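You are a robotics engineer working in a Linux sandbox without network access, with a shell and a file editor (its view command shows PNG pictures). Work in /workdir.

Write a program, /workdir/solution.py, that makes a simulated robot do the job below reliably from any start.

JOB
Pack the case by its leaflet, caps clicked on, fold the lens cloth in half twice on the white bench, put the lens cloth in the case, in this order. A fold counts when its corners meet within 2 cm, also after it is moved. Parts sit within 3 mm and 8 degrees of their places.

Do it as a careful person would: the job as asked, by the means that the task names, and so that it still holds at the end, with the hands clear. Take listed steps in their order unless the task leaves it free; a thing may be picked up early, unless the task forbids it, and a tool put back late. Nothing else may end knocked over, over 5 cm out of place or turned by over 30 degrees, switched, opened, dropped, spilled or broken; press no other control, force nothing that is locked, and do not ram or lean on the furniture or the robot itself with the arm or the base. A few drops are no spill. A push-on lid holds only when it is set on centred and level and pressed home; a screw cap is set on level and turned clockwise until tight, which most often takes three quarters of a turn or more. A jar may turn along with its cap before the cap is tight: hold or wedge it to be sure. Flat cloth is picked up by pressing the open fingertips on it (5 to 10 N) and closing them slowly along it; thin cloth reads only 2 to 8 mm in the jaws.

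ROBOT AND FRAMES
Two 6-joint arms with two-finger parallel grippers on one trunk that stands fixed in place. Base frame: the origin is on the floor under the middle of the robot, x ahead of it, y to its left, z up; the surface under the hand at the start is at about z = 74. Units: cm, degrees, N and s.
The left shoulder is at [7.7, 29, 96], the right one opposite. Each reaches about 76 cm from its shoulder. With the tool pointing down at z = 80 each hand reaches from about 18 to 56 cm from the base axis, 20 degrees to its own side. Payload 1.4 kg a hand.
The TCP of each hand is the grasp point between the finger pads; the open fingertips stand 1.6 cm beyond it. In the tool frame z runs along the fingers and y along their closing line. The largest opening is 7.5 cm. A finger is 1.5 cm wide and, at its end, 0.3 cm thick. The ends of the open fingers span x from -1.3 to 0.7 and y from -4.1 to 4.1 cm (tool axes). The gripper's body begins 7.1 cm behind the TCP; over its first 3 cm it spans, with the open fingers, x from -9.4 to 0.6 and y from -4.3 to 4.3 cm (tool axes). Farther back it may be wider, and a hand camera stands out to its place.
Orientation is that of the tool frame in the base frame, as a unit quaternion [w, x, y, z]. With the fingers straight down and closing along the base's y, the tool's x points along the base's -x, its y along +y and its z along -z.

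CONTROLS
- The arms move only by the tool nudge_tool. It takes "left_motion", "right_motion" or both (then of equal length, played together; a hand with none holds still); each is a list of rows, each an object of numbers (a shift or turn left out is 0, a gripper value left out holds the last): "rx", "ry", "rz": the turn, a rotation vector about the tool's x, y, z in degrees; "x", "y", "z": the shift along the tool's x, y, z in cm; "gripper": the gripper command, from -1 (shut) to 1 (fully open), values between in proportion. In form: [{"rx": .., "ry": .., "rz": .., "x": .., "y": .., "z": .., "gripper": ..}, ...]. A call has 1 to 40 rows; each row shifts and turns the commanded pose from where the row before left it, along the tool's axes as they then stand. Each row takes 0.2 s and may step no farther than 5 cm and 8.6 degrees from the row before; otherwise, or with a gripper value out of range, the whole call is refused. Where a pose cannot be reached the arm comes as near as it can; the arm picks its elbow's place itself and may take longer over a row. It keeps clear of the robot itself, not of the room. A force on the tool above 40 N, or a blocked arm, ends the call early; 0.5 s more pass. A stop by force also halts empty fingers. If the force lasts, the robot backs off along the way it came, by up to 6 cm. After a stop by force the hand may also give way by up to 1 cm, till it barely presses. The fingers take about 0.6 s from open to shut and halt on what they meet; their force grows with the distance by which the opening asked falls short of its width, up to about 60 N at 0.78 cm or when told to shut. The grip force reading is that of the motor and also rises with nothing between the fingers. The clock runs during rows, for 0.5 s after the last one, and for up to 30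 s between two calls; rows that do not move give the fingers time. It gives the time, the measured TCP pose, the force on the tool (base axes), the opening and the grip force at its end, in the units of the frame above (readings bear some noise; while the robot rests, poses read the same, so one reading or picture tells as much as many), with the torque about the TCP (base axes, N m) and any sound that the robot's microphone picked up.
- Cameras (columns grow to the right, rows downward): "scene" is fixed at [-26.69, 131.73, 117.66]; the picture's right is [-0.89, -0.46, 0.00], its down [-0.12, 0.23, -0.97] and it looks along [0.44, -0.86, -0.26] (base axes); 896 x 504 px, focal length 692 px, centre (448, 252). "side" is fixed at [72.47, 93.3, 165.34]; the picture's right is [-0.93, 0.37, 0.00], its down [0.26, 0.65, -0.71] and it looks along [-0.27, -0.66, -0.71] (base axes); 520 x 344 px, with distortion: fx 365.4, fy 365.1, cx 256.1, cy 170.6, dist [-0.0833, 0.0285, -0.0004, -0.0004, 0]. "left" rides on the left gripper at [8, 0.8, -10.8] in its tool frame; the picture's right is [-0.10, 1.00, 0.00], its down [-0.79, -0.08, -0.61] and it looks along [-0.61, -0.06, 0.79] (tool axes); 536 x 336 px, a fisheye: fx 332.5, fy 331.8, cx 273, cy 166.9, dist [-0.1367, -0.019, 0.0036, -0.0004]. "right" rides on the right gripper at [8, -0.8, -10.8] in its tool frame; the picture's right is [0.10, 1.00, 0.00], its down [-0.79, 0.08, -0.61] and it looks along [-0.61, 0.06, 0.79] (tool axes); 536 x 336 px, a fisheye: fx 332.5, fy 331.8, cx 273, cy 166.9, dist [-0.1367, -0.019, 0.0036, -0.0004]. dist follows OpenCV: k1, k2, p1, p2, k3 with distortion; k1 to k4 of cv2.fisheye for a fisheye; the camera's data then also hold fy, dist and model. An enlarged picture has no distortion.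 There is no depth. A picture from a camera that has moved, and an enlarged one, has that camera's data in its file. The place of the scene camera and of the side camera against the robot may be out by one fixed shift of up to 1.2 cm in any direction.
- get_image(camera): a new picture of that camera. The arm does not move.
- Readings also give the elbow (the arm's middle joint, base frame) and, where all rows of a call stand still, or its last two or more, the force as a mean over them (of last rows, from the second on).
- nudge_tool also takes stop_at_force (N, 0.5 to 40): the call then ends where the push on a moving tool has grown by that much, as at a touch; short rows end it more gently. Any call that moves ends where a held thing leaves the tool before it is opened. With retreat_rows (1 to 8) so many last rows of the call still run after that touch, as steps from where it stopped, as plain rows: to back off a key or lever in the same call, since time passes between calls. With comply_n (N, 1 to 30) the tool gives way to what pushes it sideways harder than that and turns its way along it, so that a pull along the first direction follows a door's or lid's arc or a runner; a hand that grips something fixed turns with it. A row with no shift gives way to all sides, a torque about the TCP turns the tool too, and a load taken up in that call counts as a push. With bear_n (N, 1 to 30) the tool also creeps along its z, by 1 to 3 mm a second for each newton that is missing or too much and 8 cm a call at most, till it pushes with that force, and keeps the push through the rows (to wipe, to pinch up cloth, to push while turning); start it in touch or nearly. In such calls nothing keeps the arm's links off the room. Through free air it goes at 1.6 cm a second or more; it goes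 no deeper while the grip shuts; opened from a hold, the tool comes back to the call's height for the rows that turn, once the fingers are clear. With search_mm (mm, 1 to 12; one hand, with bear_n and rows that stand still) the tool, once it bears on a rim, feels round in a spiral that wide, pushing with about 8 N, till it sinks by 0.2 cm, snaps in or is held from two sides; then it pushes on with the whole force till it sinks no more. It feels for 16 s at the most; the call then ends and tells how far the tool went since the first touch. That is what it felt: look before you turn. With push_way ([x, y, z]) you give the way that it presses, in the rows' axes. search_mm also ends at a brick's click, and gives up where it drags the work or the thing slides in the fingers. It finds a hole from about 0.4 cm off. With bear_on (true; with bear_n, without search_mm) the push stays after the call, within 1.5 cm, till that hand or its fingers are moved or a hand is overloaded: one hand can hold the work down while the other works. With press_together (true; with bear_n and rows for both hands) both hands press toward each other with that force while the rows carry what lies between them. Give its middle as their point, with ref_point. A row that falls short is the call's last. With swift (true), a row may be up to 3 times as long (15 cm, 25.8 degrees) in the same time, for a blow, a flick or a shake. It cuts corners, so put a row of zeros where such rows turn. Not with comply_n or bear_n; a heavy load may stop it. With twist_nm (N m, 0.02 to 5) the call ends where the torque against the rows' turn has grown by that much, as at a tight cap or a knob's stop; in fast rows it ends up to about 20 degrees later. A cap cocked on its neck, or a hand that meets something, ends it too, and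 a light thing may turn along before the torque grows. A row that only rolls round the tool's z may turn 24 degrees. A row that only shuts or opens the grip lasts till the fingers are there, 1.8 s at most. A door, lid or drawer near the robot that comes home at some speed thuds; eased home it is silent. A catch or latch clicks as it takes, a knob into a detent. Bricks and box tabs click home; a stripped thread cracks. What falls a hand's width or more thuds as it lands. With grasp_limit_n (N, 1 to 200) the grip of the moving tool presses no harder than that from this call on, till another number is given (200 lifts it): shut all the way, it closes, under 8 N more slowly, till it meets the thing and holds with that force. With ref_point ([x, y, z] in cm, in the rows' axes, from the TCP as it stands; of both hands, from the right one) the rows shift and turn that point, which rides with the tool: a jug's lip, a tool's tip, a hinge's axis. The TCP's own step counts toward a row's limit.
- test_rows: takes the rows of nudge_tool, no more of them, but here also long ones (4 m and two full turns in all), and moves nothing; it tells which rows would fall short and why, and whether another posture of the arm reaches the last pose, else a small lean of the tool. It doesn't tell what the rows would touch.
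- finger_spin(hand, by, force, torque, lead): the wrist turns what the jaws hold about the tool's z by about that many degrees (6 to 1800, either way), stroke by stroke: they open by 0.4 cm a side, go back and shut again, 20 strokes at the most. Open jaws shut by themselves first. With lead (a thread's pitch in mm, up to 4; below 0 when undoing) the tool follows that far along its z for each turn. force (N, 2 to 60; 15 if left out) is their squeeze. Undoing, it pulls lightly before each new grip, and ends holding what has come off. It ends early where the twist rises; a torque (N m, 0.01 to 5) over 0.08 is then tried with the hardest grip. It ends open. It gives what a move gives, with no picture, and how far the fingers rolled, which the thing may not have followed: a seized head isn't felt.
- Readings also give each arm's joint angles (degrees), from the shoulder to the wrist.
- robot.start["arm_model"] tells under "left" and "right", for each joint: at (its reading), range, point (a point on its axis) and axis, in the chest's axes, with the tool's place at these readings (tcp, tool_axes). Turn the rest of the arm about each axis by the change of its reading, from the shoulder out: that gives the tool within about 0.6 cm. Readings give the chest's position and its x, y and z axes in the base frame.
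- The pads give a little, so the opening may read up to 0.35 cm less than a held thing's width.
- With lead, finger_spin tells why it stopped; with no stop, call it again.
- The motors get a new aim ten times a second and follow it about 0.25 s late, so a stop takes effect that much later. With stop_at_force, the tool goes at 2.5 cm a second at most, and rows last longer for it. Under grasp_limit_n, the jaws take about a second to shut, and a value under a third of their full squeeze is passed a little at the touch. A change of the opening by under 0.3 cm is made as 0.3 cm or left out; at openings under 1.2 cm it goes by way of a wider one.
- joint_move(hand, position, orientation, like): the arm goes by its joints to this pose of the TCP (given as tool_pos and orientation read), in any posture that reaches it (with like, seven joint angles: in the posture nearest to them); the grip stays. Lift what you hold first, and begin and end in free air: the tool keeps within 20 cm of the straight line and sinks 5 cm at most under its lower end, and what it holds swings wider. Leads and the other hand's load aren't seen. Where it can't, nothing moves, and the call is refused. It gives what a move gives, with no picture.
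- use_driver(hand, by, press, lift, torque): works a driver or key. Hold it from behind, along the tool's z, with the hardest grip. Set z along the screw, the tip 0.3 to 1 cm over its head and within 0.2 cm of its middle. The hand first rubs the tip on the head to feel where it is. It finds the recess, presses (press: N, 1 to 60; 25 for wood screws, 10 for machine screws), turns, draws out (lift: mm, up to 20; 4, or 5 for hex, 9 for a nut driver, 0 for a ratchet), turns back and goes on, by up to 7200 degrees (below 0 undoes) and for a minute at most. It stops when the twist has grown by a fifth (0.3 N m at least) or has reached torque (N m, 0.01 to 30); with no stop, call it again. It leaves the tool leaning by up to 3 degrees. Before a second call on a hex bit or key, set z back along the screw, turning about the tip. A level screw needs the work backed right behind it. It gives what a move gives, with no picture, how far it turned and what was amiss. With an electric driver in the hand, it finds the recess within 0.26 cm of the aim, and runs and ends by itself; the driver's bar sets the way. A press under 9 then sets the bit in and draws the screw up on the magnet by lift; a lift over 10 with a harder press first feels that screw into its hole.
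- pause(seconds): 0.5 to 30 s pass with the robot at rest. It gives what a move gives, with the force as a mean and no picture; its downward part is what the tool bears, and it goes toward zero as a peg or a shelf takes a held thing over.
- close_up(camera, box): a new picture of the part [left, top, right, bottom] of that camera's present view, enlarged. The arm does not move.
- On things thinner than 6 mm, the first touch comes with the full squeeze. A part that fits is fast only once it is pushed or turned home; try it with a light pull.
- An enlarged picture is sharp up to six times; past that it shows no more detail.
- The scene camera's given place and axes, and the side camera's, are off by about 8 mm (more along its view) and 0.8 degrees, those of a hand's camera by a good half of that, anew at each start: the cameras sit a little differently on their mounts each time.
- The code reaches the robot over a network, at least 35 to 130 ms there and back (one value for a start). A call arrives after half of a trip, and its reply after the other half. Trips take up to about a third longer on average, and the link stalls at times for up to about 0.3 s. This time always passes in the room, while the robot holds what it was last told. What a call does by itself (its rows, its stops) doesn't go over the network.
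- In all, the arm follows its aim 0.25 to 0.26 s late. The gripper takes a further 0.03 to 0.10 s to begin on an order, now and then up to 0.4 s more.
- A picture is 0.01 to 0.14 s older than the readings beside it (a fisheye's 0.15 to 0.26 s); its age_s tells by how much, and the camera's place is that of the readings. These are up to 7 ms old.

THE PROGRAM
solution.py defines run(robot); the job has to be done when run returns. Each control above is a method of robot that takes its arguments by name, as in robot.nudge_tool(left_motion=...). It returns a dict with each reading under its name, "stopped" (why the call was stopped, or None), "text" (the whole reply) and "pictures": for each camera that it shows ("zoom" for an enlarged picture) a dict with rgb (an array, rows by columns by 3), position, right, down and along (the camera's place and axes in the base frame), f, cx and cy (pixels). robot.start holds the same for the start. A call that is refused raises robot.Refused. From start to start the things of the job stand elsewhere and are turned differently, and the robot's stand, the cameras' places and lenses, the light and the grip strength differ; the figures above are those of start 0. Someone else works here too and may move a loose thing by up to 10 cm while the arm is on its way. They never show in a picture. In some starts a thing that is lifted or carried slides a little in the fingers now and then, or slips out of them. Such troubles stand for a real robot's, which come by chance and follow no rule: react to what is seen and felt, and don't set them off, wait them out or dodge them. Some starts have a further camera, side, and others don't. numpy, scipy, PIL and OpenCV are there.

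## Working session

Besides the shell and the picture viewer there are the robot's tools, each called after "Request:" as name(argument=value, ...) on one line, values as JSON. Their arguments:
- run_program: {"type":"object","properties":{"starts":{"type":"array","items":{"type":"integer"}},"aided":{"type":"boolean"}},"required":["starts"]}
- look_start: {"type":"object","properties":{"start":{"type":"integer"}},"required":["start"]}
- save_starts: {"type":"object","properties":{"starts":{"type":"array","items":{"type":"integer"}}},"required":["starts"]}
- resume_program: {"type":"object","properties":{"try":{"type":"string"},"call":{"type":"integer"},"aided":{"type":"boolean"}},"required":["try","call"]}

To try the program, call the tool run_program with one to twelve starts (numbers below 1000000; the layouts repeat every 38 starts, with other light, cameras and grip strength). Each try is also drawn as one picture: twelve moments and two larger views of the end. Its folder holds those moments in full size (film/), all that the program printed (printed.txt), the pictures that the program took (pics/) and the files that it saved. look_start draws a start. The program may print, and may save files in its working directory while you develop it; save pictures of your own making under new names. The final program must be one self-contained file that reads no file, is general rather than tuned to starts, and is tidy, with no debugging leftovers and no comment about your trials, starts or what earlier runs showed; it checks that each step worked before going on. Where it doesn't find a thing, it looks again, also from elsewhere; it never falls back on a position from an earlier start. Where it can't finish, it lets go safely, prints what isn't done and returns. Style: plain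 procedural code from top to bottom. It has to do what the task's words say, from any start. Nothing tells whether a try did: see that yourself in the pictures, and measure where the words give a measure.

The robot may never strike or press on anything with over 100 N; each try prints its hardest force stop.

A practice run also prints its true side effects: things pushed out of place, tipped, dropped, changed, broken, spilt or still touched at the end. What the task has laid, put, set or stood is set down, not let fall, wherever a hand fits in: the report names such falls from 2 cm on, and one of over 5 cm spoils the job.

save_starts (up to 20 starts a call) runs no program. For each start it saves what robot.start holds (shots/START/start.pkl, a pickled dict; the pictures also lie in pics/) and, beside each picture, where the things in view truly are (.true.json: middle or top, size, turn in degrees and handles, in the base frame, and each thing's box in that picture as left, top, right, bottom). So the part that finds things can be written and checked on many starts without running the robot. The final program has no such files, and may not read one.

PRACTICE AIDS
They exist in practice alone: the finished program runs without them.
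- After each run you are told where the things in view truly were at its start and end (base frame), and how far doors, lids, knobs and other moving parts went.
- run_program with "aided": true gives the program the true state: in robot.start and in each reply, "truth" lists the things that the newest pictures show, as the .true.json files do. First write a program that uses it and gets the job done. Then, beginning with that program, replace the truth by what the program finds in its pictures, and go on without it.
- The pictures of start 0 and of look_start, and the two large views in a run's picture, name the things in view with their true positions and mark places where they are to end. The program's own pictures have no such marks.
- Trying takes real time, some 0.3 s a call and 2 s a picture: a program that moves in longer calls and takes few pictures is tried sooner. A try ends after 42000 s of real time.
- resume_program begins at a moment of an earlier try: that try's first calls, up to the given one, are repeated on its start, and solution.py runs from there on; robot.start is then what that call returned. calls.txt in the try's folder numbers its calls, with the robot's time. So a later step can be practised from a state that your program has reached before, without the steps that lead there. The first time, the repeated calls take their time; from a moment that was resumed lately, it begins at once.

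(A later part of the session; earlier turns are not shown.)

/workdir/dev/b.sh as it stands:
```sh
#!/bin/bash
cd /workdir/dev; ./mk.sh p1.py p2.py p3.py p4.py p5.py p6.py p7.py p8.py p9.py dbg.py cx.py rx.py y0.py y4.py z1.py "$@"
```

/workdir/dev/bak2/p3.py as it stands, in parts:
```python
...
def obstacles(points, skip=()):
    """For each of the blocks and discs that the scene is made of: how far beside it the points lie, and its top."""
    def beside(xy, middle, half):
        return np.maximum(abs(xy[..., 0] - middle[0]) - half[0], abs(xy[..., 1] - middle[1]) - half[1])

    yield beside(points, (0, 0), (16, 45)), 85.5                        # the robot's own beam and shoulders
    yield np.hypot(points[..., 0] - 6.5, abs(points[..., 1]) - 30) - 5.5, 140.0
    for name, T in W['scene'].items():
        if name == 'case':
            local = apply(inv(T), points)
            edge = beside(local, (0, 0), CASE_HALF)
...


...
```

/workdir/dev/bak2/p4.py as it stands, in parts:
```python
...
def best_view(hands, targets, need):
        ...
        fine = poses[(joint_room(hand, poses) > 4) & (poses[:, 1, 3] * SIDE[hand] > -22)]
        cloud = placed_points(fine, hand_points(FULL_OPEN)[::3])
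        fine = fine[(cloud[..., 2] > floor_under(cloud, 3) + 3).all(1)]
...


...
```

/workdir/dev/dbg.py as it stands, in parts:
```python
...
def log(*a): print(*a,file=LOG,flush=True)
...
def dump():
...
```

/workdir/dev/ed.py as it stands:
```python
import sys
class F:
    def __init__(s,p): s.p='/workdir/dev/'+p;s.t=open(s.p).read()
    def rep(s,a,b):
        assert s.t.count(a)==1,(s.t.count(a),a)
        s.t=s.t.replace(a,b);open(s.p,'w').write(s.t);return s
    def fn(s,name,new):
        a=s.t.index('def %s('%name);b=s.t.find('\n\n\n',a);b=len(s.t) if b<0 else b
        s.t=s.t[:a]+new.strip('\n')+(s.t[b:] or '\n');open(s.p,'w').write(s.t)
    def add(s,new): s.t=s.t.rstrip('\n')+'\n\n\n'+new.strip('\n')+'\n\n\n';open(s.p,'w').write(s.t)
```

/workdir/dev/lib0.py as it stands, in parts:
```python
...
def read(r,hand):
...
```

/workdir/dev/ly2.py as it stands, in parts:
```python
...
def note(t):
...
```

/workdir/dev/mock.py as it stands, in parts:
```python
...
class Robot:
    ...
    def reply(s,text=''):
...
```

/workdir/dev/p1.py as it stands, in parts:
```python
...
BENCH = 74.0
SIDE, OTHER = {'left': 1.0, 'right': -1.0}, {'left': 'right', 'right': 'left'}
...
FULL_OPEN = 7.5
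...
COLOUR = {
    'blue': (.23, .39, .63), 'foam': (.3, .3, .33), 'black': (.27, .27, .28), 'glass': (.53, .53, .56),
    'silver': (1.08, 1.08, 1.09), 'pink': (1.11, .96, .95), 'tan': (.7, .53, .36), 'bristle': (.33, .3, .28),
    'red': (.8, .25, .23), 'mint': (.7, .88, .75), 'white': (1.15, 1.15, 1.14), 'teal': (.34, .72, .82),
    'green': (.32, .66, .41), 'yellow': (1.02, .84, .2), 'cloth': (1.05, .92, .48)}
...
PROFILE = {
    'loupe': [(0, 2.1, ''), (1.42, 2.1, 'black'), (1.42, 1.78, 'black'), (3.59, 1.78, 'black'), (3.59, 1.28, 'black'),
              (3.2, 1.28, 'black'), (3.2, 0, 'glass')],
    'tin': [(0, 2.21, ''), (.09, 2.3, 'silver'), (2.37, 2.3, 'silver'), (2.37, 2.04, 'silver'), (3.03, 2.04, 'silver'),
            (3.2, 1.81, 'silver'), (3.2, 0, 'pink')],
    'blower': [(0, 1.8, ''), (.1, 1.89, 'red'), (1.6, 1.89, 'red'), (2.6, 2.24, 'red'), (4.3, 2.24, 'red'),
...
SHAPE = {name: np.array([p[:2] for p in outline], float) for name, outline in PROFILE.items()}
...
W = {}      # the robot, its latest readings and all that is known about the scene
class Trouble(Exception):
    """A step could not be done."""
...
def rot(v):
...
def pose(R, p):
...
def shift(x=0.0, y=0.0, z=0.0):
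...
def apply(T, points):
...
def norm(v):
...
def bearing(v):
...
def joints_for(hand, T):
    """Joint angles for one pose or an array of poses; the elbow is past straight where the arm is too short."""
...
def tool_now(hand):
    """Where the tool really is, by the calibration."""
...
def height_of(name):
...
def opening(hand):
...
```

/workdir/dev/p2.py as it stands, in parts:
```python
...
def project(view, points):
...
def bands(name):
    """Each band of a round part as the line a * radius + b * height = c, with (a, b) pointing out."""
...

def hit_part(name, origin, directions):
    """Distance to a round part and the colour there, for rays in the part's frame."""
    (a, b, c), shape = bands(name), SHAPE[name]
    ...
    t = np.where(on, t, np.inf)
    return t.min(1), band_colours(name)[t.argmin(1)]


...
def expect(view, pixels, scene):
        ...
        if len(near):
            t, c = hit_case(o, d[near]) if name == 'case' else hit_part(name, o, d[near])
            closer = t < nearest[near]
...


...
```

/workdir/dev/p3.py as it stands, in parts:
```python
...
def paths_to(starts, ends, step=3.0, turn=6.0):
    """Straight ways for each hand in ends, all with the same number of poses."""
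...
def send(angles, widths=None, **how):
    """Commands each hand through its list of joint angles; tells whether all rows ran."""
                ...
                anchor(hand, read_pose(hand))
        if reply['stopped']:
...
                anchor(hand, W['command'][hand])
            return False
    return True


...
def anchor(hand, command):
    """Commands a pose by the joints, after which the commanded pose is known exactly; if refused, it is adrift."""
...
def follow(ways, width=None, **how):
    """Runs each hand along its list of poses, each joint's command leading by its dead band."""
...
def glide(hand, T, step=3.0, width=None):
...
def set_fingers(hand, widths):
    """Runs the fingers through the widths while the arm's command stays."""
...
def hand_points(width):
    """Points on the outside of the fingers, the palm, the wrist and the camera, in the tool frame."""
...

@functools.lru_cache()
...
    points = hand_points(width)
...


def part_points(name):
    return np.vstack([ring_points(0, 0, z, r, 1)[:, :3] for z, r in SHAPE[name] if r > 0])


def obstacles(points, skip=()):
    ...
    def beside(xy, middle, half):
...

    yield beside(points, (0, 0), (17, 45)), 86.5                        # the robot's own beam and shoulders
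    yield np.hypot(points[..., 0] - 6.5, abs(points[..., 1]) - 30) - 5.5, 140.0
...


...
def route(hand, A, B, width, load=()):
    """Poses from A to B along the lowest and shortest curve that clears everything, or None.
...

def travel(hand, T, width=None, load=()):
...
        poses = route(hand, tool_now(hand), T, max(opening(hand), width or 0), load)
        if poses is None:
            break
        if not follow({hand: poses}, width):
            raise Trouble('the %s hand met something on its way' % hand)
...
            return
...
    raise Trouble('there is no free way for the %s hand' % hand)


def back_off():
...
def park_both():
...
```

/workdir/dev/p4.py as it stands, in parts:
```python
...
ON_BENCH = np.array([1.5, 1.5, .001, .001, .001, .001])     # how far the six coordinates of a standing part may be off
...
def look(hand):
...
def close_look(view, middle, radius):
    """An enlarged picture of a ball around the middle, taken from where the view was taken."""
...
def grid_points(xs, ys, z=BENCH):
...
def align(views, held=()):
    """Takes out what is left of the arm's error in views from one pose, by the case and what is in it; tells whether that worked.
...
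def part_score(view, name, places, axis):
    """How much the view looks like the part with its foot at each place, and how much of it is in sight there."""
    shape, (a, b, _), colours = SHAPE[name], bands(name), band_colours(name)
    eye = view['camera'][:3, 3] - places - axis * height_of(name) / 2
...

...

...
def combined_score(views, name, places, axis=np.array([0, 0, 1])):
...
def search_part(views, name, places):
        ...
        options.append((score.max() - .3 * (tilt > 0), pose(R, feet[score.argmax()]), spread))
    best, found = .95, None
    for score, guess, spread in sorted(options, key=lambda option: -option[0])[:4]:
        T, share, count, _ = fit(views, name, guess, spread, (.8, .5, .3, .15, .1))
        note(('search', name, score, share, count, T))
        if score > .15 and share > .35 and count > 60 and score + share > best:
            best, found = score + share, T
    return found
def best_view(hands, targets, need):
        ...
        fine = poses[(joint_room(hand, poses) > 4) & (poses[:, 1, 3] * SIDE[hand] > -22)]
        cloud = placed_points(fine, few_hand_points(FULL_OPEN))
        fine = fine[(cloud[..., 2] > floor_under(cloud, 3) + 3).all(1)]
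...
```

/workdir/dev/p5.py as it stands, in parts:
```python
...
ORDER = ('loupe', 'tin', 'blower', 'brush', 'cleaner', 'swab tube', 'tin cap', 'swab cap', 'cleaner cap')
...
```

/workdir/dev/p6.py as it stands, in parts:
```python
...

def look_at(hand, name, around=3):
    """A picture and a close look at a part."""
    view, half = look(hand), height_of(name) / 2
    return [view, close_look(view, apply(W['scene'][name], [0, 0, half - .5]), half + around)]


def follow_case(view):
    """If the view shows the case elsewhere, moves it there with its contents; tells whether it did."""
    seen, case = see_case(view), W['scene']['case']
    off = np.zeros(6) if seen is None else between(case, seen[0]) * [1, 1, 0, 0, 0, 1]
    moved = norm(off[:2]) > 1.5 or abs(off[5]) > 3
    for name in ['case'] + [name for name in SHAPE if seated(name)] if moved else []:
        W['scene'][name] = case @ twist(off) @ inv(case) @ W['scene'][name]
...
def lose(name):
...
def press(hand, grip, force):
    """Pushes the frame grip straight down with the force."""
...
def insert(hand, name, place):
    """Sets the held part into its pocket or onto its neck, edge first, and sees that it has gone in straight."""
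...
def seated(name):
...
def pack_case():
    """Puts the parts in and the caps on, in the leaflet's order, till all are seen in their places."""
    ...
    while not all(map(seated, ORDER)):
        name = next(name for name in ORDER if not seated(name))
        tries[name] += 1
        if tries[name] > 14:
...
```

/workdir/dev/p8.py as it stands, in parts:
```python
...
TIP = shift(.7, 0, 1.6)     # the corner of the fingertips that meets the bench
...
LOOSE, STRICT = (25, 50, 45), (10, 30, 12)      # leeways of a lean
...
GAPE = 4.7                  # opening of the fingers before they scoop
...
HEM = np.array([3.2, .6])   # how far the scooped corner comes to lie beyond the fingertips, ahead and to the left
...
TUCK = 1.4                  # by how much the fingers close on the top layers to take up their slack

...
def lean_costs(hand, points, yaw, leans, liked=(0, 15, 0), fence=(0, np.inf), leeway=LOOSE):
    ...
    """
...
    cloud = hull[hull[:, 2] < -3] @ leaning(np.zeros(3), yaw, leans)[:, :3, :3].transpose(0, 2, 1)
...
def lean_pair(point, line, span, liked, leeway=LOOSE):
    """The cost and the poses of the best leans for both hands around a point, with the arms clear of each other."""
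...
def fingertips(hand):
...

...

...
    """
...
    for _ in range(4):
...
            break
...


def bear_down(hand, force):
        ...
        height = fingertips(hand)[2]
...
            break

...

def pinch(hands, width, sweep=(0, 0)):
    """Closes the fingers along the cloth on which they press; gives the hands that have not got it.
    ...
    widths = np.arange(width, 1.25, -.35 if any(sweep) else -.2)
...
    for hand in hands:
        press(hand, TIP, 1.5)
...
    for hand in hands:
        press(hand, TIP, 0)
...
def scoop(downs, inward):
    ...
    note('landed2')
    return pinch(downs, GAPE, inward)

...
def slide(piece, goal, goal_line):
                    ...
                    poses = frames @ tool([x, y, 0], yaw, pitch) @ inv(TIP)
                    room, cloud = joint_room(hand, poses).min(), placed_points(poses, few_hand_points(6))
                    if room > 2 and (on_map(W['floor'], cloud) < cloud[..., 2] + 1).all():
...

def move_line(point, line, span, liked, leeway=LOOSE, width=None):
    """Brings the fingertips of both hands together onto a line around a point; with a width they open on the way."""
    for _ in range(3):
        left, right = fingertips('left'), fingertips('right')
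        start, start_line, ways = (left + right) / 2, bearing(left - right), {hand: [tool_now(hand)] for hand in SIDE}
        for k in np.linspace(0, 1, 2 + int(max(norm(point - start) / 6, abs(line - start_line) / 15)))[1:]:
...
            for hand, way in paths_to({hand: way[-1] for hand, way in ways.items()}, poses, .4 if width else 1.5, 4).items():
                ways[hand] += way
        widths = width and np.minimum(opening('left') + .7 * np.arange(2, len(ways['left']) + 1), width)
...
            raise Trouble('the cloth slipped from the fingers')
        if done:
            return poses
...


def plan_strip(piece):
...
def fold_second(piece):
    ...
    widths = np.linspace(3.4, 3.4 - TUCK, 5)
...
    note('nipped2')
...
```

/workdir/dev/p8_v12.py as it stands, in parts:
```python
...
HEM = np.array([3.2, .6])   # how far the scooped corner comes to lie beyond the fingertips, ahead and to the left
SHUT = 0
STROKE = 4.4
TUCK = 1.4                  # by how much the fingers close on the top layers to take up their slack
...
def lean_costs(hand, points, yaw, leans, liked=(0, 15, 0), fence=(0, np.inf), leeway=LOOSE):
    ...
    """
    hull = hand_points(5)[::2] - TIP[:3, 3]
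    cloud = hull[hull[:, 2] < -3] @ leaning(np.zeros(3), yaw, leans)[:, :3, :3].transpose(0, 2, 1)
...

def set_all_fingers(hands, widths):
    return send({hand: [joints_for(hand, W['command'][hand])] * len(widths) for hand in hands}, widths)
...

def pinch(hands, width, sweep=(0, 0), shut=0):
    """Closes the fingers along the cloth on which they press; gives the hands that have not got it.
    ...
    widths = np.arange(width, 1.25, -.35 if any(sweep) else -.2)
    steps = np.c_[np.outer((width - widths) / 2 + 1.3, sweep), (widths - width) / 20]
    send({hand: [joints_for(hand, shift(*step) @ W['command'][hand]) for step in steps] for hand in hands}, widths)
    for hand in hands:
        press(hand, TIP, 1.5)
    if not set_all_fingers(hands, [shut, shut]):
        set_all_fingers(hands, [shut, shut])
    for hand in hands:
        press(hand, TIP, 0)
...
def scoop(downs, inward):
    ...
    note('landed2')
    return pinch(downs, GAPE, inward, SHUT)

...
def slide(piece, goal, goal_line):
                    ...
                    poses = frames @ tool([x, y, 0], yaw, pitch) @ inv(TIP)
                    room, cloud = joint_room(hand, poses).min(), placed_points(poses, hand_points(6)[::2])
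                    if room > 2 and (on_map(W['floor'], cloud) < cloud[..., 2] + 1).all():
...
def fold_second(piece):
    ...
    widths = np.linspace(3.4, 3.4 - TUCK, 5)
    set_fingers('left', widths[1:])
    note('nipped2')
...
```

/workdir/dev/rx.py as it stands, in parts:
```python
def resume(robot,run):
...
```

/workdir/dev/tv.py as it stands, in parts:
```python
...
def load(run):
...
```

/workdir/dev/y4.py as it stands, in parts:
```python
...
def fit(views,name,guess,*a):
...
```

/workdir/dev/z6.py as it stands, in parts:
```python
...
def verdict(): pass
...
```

```bash
cd /workdir/dev; cp p8.py p8_v12.py; mkdir -p bak2; cp p?.py bak2/; cat > /tmp/e.py <<'EOF'
import sys;sys.path.insert(0,'/workdir/dev')
from ed import F
f=F('p3.py')
f.rep("""        if reply['stopped']:
            return False
    return True
""","""        if reply['stopped']:
            for hand in SIDE.keys() - poses:        # a stop also cancels the command of a hand at rest
                anchor(hand, W['command'][hand])
            return False
    return True
""")
f.rep("""def part_points(name):""",'''@functools.lru_cache()
def few_hand_points(width):
    points = hand_points(width)
    return points[np.union1d(ConvexHull(points).vertices, range(0, len(points), 3))]


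def part_points(name):''')
f.rep("beside(points, (0, 0), (16, 45)), 85.5 ","beside(points, (0, 0), (17, 45)), 86.5 ")
f.fn('travel','''
def travel(hand, T, width=None, load=()):
    for _ in range(2):
        poses = route(hand, tool_now(hand), T, max(opening(hand), width or 0), load)
        if poses is None:
            break
        if not follow({hand: poses}, width):
            raise Trouble('the %s hand met something on its way' % hand)
        if norm((tool_now(hand) - T)[:3, 3]) < 5:
            return
        glide(hand, shift(4, 0, 3) @ tool_now(hand), 1)     # away from the robot's body, near which the arm halts
    raise Trouble('there is no free way for the %s hand' % hand)
''')
f=F('p4.py').rep("hand_points(FULL_OPEN)[::3]","few_hand_points(FULL_OPEN)")
f=F('p8.py')
f.rep("hull = hand_points(5)[::2] - TIP[:3, 3]","hull = few_hand_points(5) - TIP[:3, 3]").rep("hand_points(6)[::2]","few_hand_points(6)")
f.fn('set_all_fingers','''
def gather(hands, widths, steps=np.zeros(3)):
    """Closes the fingers through the widths while each hand's command is shifted by the steps.

    A fold that slips between the fingers stops the robot; then the rest is sent anew.
    """
    steps = np.broadcast_to(steps, (len(widths), 3))
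    angles = {hand: np.array([joints_for(hand, shift(*step) @ W['command'][hand]) for step in steps]) for hand in hands}
    rows = np.arange(len(widths))
    for _ in range(4):
        if send({hand: q[rows] for hand, q in angles.items()}, widths[rows]):
            break
        done = abs(widths - max(map(opening, hands))).argmin()
        rows = np.r_[done, done:len(widths)]
''')
f.rep("""        press(hand, TIP, force)
        if height - fingertips(hand)[2] < .6:""","""        if press(hand, TIP, force) and height - fingertips(hand)[2] < .6:""")
f.rep("""    steps = np.c_[np.outer((width - widths) / 2 + 1.3, sweep), (widths - width) / 20]
    send({hand: [joints_for(hand, shift(*step) @ W['command'][hand]) for step in steps] for hand in hands}, widths)
""","""    gather(hands, widths, np.c_[np.outer((width - widths) / 2 + 1.3, sweep), (widths - width) / 20])
""")
f.rep("""    if not set_all_fingers(hands, [shut, shut]):
        set_all_fingers(hands, [shut, shut])
""","""    gather(hands, np.zeros(2))
""").rep("def pinch(hands, width, sweep=(0, 0), shut=0):","def pinch(hands, width, sweep=(0, 0)):").rep("pinch(downs, GAPE, inward, SHUT)","pinch(downs, GAPE, inward)").rep("SHUT = 0\n","")
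f.rep("STROKE = 4.4\n","STROKE = 4.4                # how far the opening fingers stroke on, which lays the scooped hem flat\n")
f.rep("    set_fingers('left', widths[1:])","    gather(['left'], widths[1:])")
f.fn('move_line','''
def move_line(point, line, span, liked, leeway=LOOSE, width=None):
    """Brings the fingertips of both hands together onto a line around a point; with a width they open on the way."""
    for _ in range(3):
        left, right = fingertips('left'), fingertips('right')
        start, start_line, ways = (left + right) / 2, bearing(left - right), {hand: [tool_now(hand)] for hand in SIDE}
        for k in np.linspace(0, 1, 2 + int(max(norm(point - start) / 6, abs(line - start_line) / 15)))[1:]:
            poses = lean_pair(start + k * (point - start), start_line + k * (line - start_line), span, liked, leeway)[1]
            for hand, way in paths_to({hand: way[-1] for hand, way in ways.items()}, poses, .4 if width else 1.5, 4).items():
                ways[hand] += way
        widths = width and np.minimum(opening('left') + .7 * np.arange(2, len(ways['left']) + 1), width)
        done = follow({hand: way[1:] for hand, way in ways.items()}, widths)
        if min(map(opening, SIDE)) < .06:
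            raise Trouble('the cloth slipped from the fingers')
        if done:
            return poses
    raise Trouble('the hands met something')
''')
EOF
python3 /tmp/e.py; grep -n "set_all_fingers" p?.py; python3 ly2.py
```

```text
096_start2024 (189, 190) [np.True_, False]
    0.59 0.34 148 [ 0. -0.  1.] [ 31.8 -20.9  77.4]
    0.23 0.31 145 [ 0.7 -0.7 -0. ] [ 31.4 -32.5  75.3]
    0.23 0.33 162 [ 0.3 -0.9  0.1] [ 32.3 -22.6  75.7]
    0.16 0.34 158 [ 1.   0.1 -0.1] [ 30.8 -28.9  74.9]
  -> False 0.7
096_start2024 (194, 195) [np.True_, False]
    0.45 0.36 236 [0. 0. 1.] [ 41.7 -22.1  77.5]
    0.25 0.31 127 [ 0.8  0.5 -0.1] [ 32.7 -28.4  74.9]
    0.19 0.45 161 [ 0.5 -0.9 -0. ] [ 31.9 -31.   75.1]
    0.19 0.51 129 [-0.5  0.9 -0. ] [ 31.7 -30.7  75.2]
  -> False 0.8
096_start2024 (194, 195, 196) [np.True_, False, np.True_]
    0.4 0.21 202 [0. 0. 1.] [ 33.  -36.3  77.5]
    0.11 0.36 344 [ 0.5 -0.9 -0.1] [ 42.4 -22.9  75. ]
    0.08 0.42 342 [ 0.6 -0.8 -0.1] [ 42.5 -23.   75.1]
    0.08 0.4 353 [-0.   1.  -0.2] [ 43.3 -24.7  75.3]
  -> False 0.9
096_start2020 (171, 172) [np.True_, np.True_]
    0.35 0.3 170 [-0. -0.  1.] [54.6 -0.3 79.8]
    0.13 0.26 376 [-0.7  0.7  0.1] [65.2  5.1 76.2]
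    0.13 0.25 326 [-0.5 -0.9 -0. ] [62.6  3.5 75.4]
    0.11 0.21 314 [ 0.3  1.  -0.1] [64.5  5.3 75.3]
  -> False 0.8
096_start2020 (172, 173, 174) [np.True_, np.True_, np.True_]
    0.35 0.22 550 [ 0. -0.  1.] [64.  10.1 78. ]
    0.11 0.24 683 [-0.3  0.9  0.1] [64.4  5.1 75.6]
    0.1 0.21 526 [ 0.7 -0.7 -0.1] [66.4  3.9 75.8]
    0.09 0.21 681 [-0.7  0.7 -0. ] [65.3  4.8 75.4]
  -> False 1.2
096_start2020 (174, 175, 176) [np.True_, np.True_, np.True_]
    0.4 0.15 274 [0. 0. 1.] [73.4 -0.5 79.9]
    0.17 0.25 337 [ 0.7 -0.7 -0. ] [66.7  4.9 75.4]
    0.16 0.18 244 [-0.2  1.  -0. ] [69.5  4.2 75.6]
    0.15 0.38 235 [ 1.  -0.2 -0. ] [67.6  7.1 75.4]
  -> False 1.1
```

```bash
cd /workdir/dev; cat > ly3.py <<'EOF'
from tv import *
ims=[]
for d,name,p,ids in (('096_start2024','swab tube',(42.6,-25.1,75.3),(194,195,196)),('096_start2020','cleaner',(64.9,10.5,75.7),(172,173,174))):
    VS,C=load(d);W['scene']=dict(VS[ids[0]]['scene']);W['scene'].pop(name,None);vs=[VS[i] for i in ids];[align([v]) for v in vs]
    P=grid_points(p[0]+np.arange(-2,2,.2),p[1]+np.arange(-2,2,.2));best=[]
    r,h=SHAPE[name][:,1].max(),height_of(name)
    for yaw in range(0,360,5):
        R=rot([0,0,yaw])@rot([0,90,0]);feet=P+[0,0,r]-h/2*R[:,2];s=combined_score(vs,name,feet,R[:,2]);best.append((s.max(),yaw,pose(R,feet[s.argmax()])))
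    s,yaw,T=max(best,key=lambda b:b[0]);print(name,s,yaw,apply(T,[0,0,h/2]),[np.array(part_score(v,name,T[None,:3,3],T[:3,2])).ravel() for v in vs],fit(vs,name,T,[.3,.6,.6,10,5,.001],(.8,.5,.3,.15,.1))[1:3])
    print([ (c['true'][name]) for c in C[VS[ids[0]]['n']-3:VS[ids[-1]]['n']] if c and name in c['true']])
    row=[]
    for v in vs:
        im=cv2.resize((v['image']*v['white']).clip(0,255).astype(np.uint8)[...,::-1],None,fx=2,fy=2);
        for q in project(v,apply(T,part_points(name))): cv2.circle(im,tuple((2*q).astype(int)),1,(0,0,255))
        u,w=(2*project(v,np.array(p))).astype(int);im=np.pad(im,((400,400),(400,400),(0,0)));row.append(im[w+270:w+530,u+250:u+550] if 0<u<1072 and 0<w<672 else np.zeros((260,300,3),np.uint8))
    ims.append(np.hstack(row))
cv2.imwrite('v/a.png',np.vstack(ims))
EOF
python3 ly3.py
```

```text
swab tube 0.4591375633142292 300 [ 42.8  -24.7   75.28] [array([0.59, 1.  ]), array([0.15, 0.5 ]), array([0.62, 0.45])] (np.float64(0.40540540540540543), 333)
[(array([ 42.6, -25.1,  75.3]), 90), (array([ 42.6, -25.1,  75.3]), 90), (array([ 42.6, -25.1,  75.3]), 90), (array([ 42.6, -25.1,  75.3]), 90), (array([ 42.6, -25.1,  75.3]), 90)]
cleaner 0.42749395024700537 250 [65.1  9.7 75.7] [array([0.5, 0.6]), array([0.01, 0.04]), array([0.06, 0.39])] (np.float64(0.3565640194489465), 617)
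[(array([64.9, 10.5, 75.7]), 90), (array([64.9, 10.5, 75.7]), 90), (array([64.9, 10.5, 75.7]), 90), (array([64.9, 10.5, 75.7]), 90), (array([64.9, 10.5, 75.7]), 90)]
```

View /workdir/v/a.png

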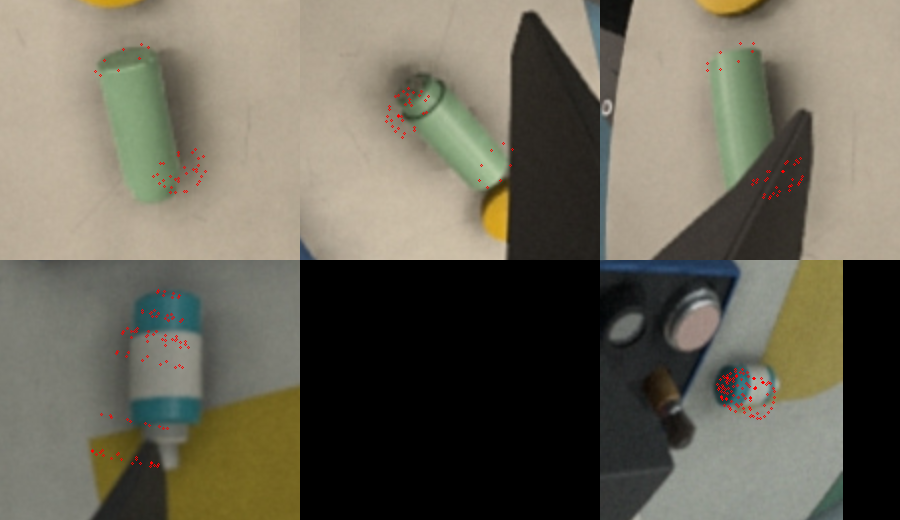

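```bash
cd /workdir/dev; cat > /tmp/e.py <<'EOF'
import sys;sys.path.insert(0,'/workdir/dev')
from ed import F
f=F('p2.py')
f.fn('band_colours','''
def band_colours(name, axis):
    """The bands' colours in light from above, with the part's axis pointing this way."""
    a, b, _ = bands(name)
    light = .6 + .4 * np.maximum(b * axis[2] + .7 * a * norm(axis[:2]), 0)
    return np.array([COLOUR[p[2]] for p in PROFILE[name][1:]]) * light[:, None]
''')
f.rep('''"""Distance to a round part and the colour there, for rays in the part's frame."""''','''"""Distance to a round part and the colour there, for rays in the part's frame."""''')
f.rep("def hit_part(name, origin, directions):","def hit_part(name, origin, directions, axis):").rep("band_colours(name)[t.argmin(1)]","band_colours(name, axis)[t.argmin(1)]").rep("hit_part(name, o, d[near])","hit_part(name, o, d[near], T[:3, 2])")
F('p4.py').rep("bands(name), band_colours(name)","bands(name), band_colours(name, axis)")
EOF
python3 /tmp/e.py; grep -n band_colours p?.py | wc -l; python3 ly3.py | grep -v '^\[' ; python3 ly2.py
```

```text
3
swab tube 0.7794020550841361 280 [ 42.6  -25.3   75.28] [array([0.86, 1.  ]), array([0.91, 0.75]), array([0.56, 0.45])] (np.float64(0.6843657817109144), 339)
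cleaner 0.8514030286296962 85 [64.3 10.3 75.7] [array([0.99, 0.62]), array([0.96, 0.12]), array([0.82, 0.39])] (np.float64(0.6706231454005934), 337)
096_start2024 (189, 190) [np.True_, False]
    0.59 0.34 148 [ 0. -0.  1.] [ 31.8 -20.9  77.4]
    0.41 0.78 310 [ 0.3 -1.  -0. ] [ 42.3 -25.2  75.3]
    0.38 0.63 271 [-0.2  1.  -0.1] [ 42.1 -24.4  74.9]
    0.37 0.46 324 [-0.1  1.   0. ] [ 41.9 -25.   75.6]
  -> True 0.6
096_start2024 (194, 195) [np.True_, False]
    0.45 0.36 236 [0. 0. 1.] [ 41.7 -22.1  77.5]
    0.41 0.54 268 [-0.3  1.  -0. ] [ 42.1 -24.7  75.4]
    0.37 0.64 264 [-0.3  1.   0.1] [ 42.2 -24.4  75.9]
    0.37 0.78 247 [ 0.3 -1.   0. ] [ 42.2 -24.6  76. ]
  -> True 0.7
096_start2024 (194, 195, 196) [np.True_, False, np.True_]
    0.42 0.62 346 [-0.2  1.  -0. ] [ 42.2 -24.7  75.3]
    0.4 0.21 202 [0. 0. 1.] [ 33.  -36.3  77.5]
    0.39 0.63 343 [-0.3  1.   0. ] [ 42.2 -24.5  75.8]
    0.37 0.71 338 [ 0.3 -1.   0. ] [ 42.2 -25.   75.3]
  -> True 1.0
096_start2020 (171, 172) [np.True_, np.True_]
    0.35 0.31 170 [0. 0. 1.] [54.6 -0.3 79.8]
    0.32 0.71 195 [ 0.1  1.  -0. ] [64.2 10.3 75.7]
    0.29 0.71 195 [ 0.1  1.  -0. ] [64.2 10.3 75.7]
    0.21 0.54 207 [-0.1 -1.   0. ] [64.1  8.8 75.8]
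  -> True 0.8
096_start2020 (172, 173, 174) [np.True_, np.True_, np.True_]
    0.38 0.67 341 [0.1 1.  0. ] [64.2 10.3 75.7]
    0.35 0.22 550 [ 0. -0.  1.] [64.  10.1 78. ]
    0.29 0.66 332 [0.1 1.  0. ] [64.2 10.3 75.7]
    0.22 0.66 333 [0.1 1.  0. ] [64.2 10.3 75.7]
  -> True 1.3
096_start2020 (174, 175, 176) [np.True_, np.True_, np.True_]
    0.4 0.15 274 [0. 0. 1.] [73.4 -0.5 79.9]
    0.37 0.74 321 [ 0.1  1.  -0. ] [64.2 10.2 75.7]
    0.36 0.77 289 [ 0.1  1.  -0. ] [64.2 10.3 75.7]
    0.27 0.4 179 [ 1.  -0.1 -0. ] [67.5  7.4 75.4]
  -> True 1.1
```

```bash
cd /workdir/dev; cat > mv.py <<'EOF'
import glob,re,numpy as np
n=0
for f in sorted(glob.glob('/workdir/runs/*/log.txt')):
    L=open(f).read()
    if 'PLAN' not in L: continue
    n+=1;tg=None
    for l in L.split('\n'):
        m=re.search(r'PLAN (.*?) (left|right)',l)
        if m: tg=m[1]
        m=re.match(r'\s+MOVED (\d+) (.*?) \[(.*?)\] \[(.*?)\] (\S+) (.*)',l)
        if m:
            a,b=(np.array(m[i].split(),float) for i in (3,4))
            if np.linalg.norm(a-b)>2 and abs(a[2]-b[2])<.2 and m[5]=='0': print(f.split('/')[-2],m[1],m[2],'| target',tg,round(np.linalg.norm(a-b),1),m[6])
print(n)
EOF
python3 mv.py | tail -40
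```

```text
078_start69 516 swab cap | target swab cap 7.8 travel pick
079_start44 486 swab tube | target swab tube 2.9 follow travel
079_start44 886 tin | target swab cap 7.2 follow glide
079_start44 886 loupe | target swab cap 6.5 follow glide
079_start44 886 swab tube | target swab cap 6.9 follow glide
079_start44 886 cleaner | target swab cap 6.0 follow glide
079_start44 886 tin cap | target swab cap 7.2 follow glide
079_start44 886 case | target swab cap 5.4 follow glide
079_start44 890 tin | target swab cap 2.7 follow glide
079_start44 890 loupe | target swab cap 2.4 follow glide
079_start44 890 swab tube | target swab cap 2.5 follow glide
079_start44 890 cleaner | target swab cap 2.2 follow glide
079_start44 890 tin cap | target swab cap 2.7 follow glide
079_start44 893 loupe | target swab cap 3.3 follow travel
079_start44 893 swab tube | target swab cap 3.9 follow travel
079_start44 893 cleaner | target swab cap 3.2 follow travel
079_start44 893 case | target swab cap 2.4 follow travel
079_start48 83 tin | target tin 5.7 follow travel
079_start48 1714 tin | target swab cap 2.4 follow glide
079_start48 1714 loupe | target swab cap 2.0 follow glide
079_start48 1714 blower | target swab cap 2.2 follow glide
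079_start48 1714 cleaner | target swab cap 2.3 follow glide
079_start48 1714 tin cap | target swab cap 2.4 follow glide
079_start48 1715 tin | target swab cap 2.8 follow glide
079_start48 1715 loupe | target swab cap 2.5 follow glide
079_start48 1715 blower | target swab cap 2.7 follow glide
079_start48 1715 cleaner | target swab cap 2.7 follow glide
079_start48 1715 tin cap | target swab cap 2.8 follow glide
079_start48 1715 case | target swab cap 2.4 follow glide
082_start44 145 tin cap | target tin 5.6 follow travel
082_start44 633 loupe | target blower 4.9 follow travel
082_start44 633 case | target blower 4.8 follow travel
082_start49 36 loupe | target loupe 7.5 follow travel
083_start500 273 cleaner cap | target cleaner 9.1 send follow
083_start502 314 tin cap | target tin cap 5.8 send follow
083_start502 315 tin cap | target tin cap 2.3 send settle
083_start503 75 tin | target tin 8.1 send follow
096_start2024 249 tin cap | target cleaner 7.2 send follow
096_start2038 36 loupe | target loupe 6.4 send follow
65
```

```bash
cd /workdir/dev; cat > mv2.py <<'EOF'
from tv import *
import glob,re
out=[]
for d in sorted(glob.glob('runs/096_*'))+['runs/083_start500']:
    VS,C=load(d[5:]);L=open(d+'/log.txt').read()
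    for name,v in re.findall(r'PLAN (.*?) (?:left|right).*\n(?:\s+[!M].*\n)*  fit v(\d+)',L):
        v=VS[int(v)];W['scene']=dict(v['scene']);T={}
        for c in C[:v['n']]:
            if c: T.update(c.get('true',{}))
        for o,P in v['scene'].items():
            if o in SHAPE and o!=name and P[2,3]<74.3:
                r=fit([v],o,P,ON_BENCH/2,(1,.5,.3,.15));e=norm((P[:3,3]-v['scene']['case'][:3,3]-T[o][0]+T['case'][0])[:2])
                near=grid_points(*(np.arange(-1,1.1,.25)+P[:2,3:]));s,sh=part_score(v,o,near,P[:3,2])
                out.append((r[1],r[2],e))
                if r[2]>30 and r[1]<.4 or e>1.5: print(d[5:],v['n'],o,round(r[1],2),r[2],round(s.max(),2),round(e,1))
out=np.array(out);print(len(out),(out[:,1]>30).sum())
EOF
python3 mv2.py
```

```text
096_start2020 113 tin cap 0.95 58 0.92 1.8
096_start2020 171 tin cap 0.0 0 0.0 1.8
096_start2020 226 tin cap 1.0 46 0.99 1.8
096_start2020 280 tin cap 0.0 0 0.0 1.8
096_start2020 437 tin cap 0.0 0 0.0 1.8
096_start2024 418 tin cap 0.0 0 0.0 7.4
096_start2024 478 tin cap 0.0 36 0.0 7.4
096_start2024 515 tin cap 0.0 0 0.0 7.4
096_start2024 529 tin cap 0.0 0 0.0 7.4
096_start2024 559 tin cap 0.0 0 0.0 7.4
096_start2024 585 tin cap 0.0 0 0.0 7.4
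096_start2024 597 tin cap 0.0 0 0.0 7.4
096_start2024 627 tin cap 0.0 0 0.0 7.4
096_start2024 639 tin cap 0.0 0 0.0 7.4
083_start500 325 cleaner cap 0.0 0 0.0 9.4
083_start500 386 cleaner cap 0.21 112 0.09 9.2
083_start500 432 cleaner cap 0.22 68 0.0 9.2
515 220
```

```bash
cd /workdir/dev; cat > mv2.py <<'EOF'
from tv import *
import glob,re
out=[]
for d in ['runs/096_start%d'%k for k in (2024,2021,2040,2041)]+['runs/083_start500']:
    VS,C=load(d[5:]);s=''
    for v,z in zip(VS,VS[1:]):
        if v['dist'] is None or z['dist'] is not None: continue
        W['scene']=dict(v['scene']);T={}
        for c in C[:v['n']]:
            if c: T.update(c.get('true',{}))
        for o,P in v['scene'].items():
            if o in SHAPE and P[2,3]<74.3 and norm((P-v['tool'])[:2,3])>3 and norm((P-v['other hand'][0])[:2,3])>3:
                r=fit([v],o,P,ON_BENCH/2,(1,.4,.15));e=norm((P[:3,3]-v['scene']['case'][:3,3]-T[o][0]+T['case'][0])[:2]);pk=v['tool'][2,3]>99
                out.append((r[1],r[2],e,pk))
                if r[2]>30 and r[1]<.3: s+=' %d:%s%s%s'%(v['n'],o[:6],'P'*int(pk),'!'*int(e>2.5))
    print(d,s)
out=np.array(out)
for k in (0,1): print((out[:,3]==k).sum(),((out[:,3]==k)&(out[:,1]>30)).sum())
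EOF
python3 mv2.py
```

```text
runs/096_start2024  50:tinP 249:tin ca! 478:tin ca! 492:tin ca! 515:swab t! 559:swab t 585:swab t 639:swab t!
runs/096_start2021 
runs/096_start2040 
runs/096_start2041 
runs/083_start500  299:cleaneP! 383:cleaneP! 386:cleane! 411:cleaneP! 427:cleane! 432:cleane! 468:cleaneP!
1216 293
803 354
```

```bash
cd /workdir/dev; cat > /tmp/e.py <<'EOF'
import sys;sys.path.insert(0,'/workdir/dev')
from ed import F
f=F('p6.py')
f.fn('look_at','''
def look_at(hand, name, around=3):
    """A picture and a close look at a part. Other loose parts that the picture shows to be gone are forgotten."""
    view, half = look(hand), height_of(name) / 2
    for other, T in list(W['scene'].items()):
        if other not in (name, 'case') and T[2, 3] < BENCH + .3:
            _, share, count, _ = fit([view], other, T, ON_BENCH / 2, (1, .4, .15))
            if count > 30 and share < .3:
                note(('aim', 'gone', other))
                lose(other)
    return [view, close_look(view, apply(W['scene'][name], [0, 0, half - .5]), half + around)]
''')
f.rep("""        name = next(name for name in ORDER if not seated(name))
""","""        unplaced = [name for name in ORDER if not seated(name)]
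        name = next((name for name in unplaced if name not in {*W['scene'], *W['clicked']} and tries[name] < 3), unplaced[0])
""")
f=F('p4.py')
f.rep("best, found = .95, None","best, found = .65, None").rep("-option[0])[:4]:","-option[0])[:6]:").rep("""count > 60 and score + share > best:
            best, found = score + share, T""","""count > 60 and score / 2 + share > best:
            best, found = score / 2 + share, T""")
EOF
python3 /tmp/e.py; cat > z7.py <<'EOF'

def run(robot):
    W['adrift']=set();resume(robot,RUN);W['missed']=[]
    try: park_both();pack_case()
    except Exception: log(traceback.format_exc());print('CRASH',traceback.format_exc()[-200:])
    verdict();dump()
RUN='096_start2024'
EOF
./b.sh z7.py; tail -2 ../runs/096_start2024/calls.txt | cut -c1-150;  tail -2 ../runs/096_start2020/calls.txt | cut -c1-150; grep -n "get_image" ../runs/096_start2024/calls.txt | tail -3
```

```text
646 1046.7 s get_image
647 1046.8 s get_image
554 1001.5 s get_image
555 1001.6 s get_image
645:645 1046.6 s get_image
646:646 1046.7 s get_image
647:647 1046.8 s get_image
```

Request:
resume_program(try="096_start2024", call=647, aided=true)

```text
start 2024: the program ran to its end; ended at 1549 s after 413 calls; force stops 0; side effects: none; picture: runs/098_start2024/film.png
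truly, at the start (base frame, cm): polish tin middle [55.2, -37.2, 75.6], turned -91.0 degrees; eye loupe middle [40.8, -20.8, 75.8], turned 139.0 degrees; lens brush middle [49.8, 3.7, 77.8], turned -177.0 degrees; dust blower middle [47.3, -28.2, 78.6], turned -171.0 degrees; swab tube middle [41.3, -34.6, 77.5], turned 176.0 degrees; lens cleaner middle [48.4, -9.7, 78.1], turned 58.0 degrees; cleaner cap middle [38.2, 10.6, 75.3], turned -22.0 degrees; swab cap middle [43.0, -0.1, 74.7], turned 6.0 degrees; polish cap middle [41.1, -10.1, 74.6], turned 26.0 degrees; lens cloth middle [61.3, 31.5, 74.0], its own corners [[45.8, 45.1, 74.1], [47.6, 17.1, 74.1], [75.9, 18.3, 74.4], [74.2, 46.4, 74.1]], 100% lying open; white bench top [69.0, 8.5, 74.0], turned -90.0 degrees; case top [63.0, -15.9, 74.5], turned -90.0 degrees; blue case middle [63.0, -9.5, 75.2], turned -90.0 degrees
truly, at the end (base frame, cm): polish tin middle [56.9, 3.1, 76.1], turned -90.0 degrees; eye loupe middle [56.8, -3.0, 76.3], turned 159.0 degrees; lens brush middle [63.1, 3.1, 78.3], turned -178.0 degrees; dust blower middle [63.1, -3.1, 79.1], turned -139.0 degrees; swab tube middle [69.2, 3.1, 77.9], turned -28.0 degrees; lens cleaner middle [69.2, -3.1, 78.6], turned 57.0 degrees; cleaner cap middle [69.2, -3.1, 82.0], turned -54.0 degrees; swab cap middle [69.2, 3.1, 81.2], turned 26.0 degrees; polish cap middle [56.9, 3.1, 77.5], turned 40.0 degrees; lens cloth middle [61.3, 31.5, 74.0], its own corners [[45.8, 45.1, 74.1], [47.6, 17.1, 74.1], [75.9, 18.3, 74.4], [74.2, 46.4, 74.1]], 100% lying open; white bench top [69.0, 8.5, 74.0], turned -90.0 degrees; case top [63.0, -15.9, 74.5], turned -90.0 degrees; blue case middle [63.0, -9.5, 75.2], turned -90.0 degrees; leaflet middle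 [87.3, 2.4, 87.3], turned -82.0 degrees
PACK OK
```

```bash
cd /workdir/dev; grep -E "PLAN|TROUB|gone|MOVED" ../runs/098_start2024/log.txt | cut -c1-150; sed -i 's/096_start2024/096_start2020/' z7.py; ./b.sh z7.py
```

```text
10 1063.3 PLAN swab tube right pitch 46.0 z 4.5 [-75. -45.] [40. 46.] [44.95  8.66]
  MOVED 32 tin cap [ 40.6 -17.3  74.6] [ 39.8 -15.4  74.6] 0 send follow
50 1114.6 PLAN swab tube left pitch 54.0 z 5.6 [-30.  54.] [-20.  54.] 
aim gone tin cap
104 1191.6 PLAN tin cap right pitch 35.0 z 1.9 [30. 35.] [40. 35.] 
263 1365.5 PLAN swab cap left pitch 50.0 z 1.9 [-40.  50.] [-20.  50.] 
358 1477.0 PLAN cleaner cap right pitch 54.0 z 2.6 [50. 54.] [20. 54.] 
```

Request:
resume_program(try="096_start2020", call=555, aided=true)

```text
start 2020: the program ran to its end; ended at 1651 s after 532 calls; force stops 0; side effects: none; picture: runs/099_start2020/film.png
truly, at the start (base frame, cm): polish tin middle [41.8, -21.6, 75.6], turned -82.0 degrees; eye loupe middle [39.5, 15.6, 75.8], turned -176.0 degrees; lens brush middle [47.9, -7.6, 77.8], turned -89.0 degrees; dust blower middle [49.9, -42.2, 78.6], turned 51.0 degrees; swab tube middle [46.8, -27.7, 77.5], turned -31.0 degrees; lens cleaner middle [49.0, 2.8, 78.1], turned 37.0 degrees; cleaner cap middle [42.3, 2.3, 75.3], turned 174.0 degrees; swab cap middle [39.9, -7.7, 74.7], turned -107.0 degrees; polish cap middle [47.0, -13.1, 74.6], turned -7.0 degrees; lens cloth middle [54.9, 25.3, 74.0], its own corners [[39.0, 38.5, 74.1], [41.6, 10.4, 74.1], [69.9, 12.6, 74.1], [67.3, 40.6, 74.1]], 100% lying open; white bench top [69.0, 3.5, 74.0], turned -90.0 degrees; case top [63.0, -20.9, 74.5], turned -90.0 degrees; blue case middle [63.0, -14.5, 75.2], turned -90.0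 degrees
truly, at the end (base frame, cm): polish tin middle [58.0, -3.8, 76.1], turned -45.0 degrees; eye loupe middle [58.0, -9.9, 76.3], turned 173.0 degrees; lens brush middle [64.3, -3.7, 78.3], turned -109.0 degrees; dust blower middle [64.2, -9.9, 79.1], turned 93.0 degrees; swab tube middle [70.4, -3.7, 77.9], turned -22.0 degrees; lens cleaner middle [70.5, -9.9, 78.6], turned -156.0 degrees; cleaner cap middle [70.5, -9.9, 82.0], turned 154.0 degrees; swab cap middle [70.4, -3.7, 81.2], turned -126.0 degrees; polish cap middle [58.0, -3.8, 77.5], turned 21.0 degrees; lens cloth middle [54.9, 25.3, 74.0], its own corners [[39.0, 38.5, 74.1], [41.6, 10.4, 74.1], [69.9, 12.6, 74.1], [67.3, 40.6, 74.1]], 100% lying open; white bench top [69.0, 3.5, 74.0], turned -90.0 degrees; case top [64.3, -22.7, 74.5], turned -90.0 degrees; blue case middle [64.3, -16.3, 75.2], turned -90.0 degrees; leaflet middle [86.6, -16.5, 87.3], turned -96.0 degrees
PACK OK
```

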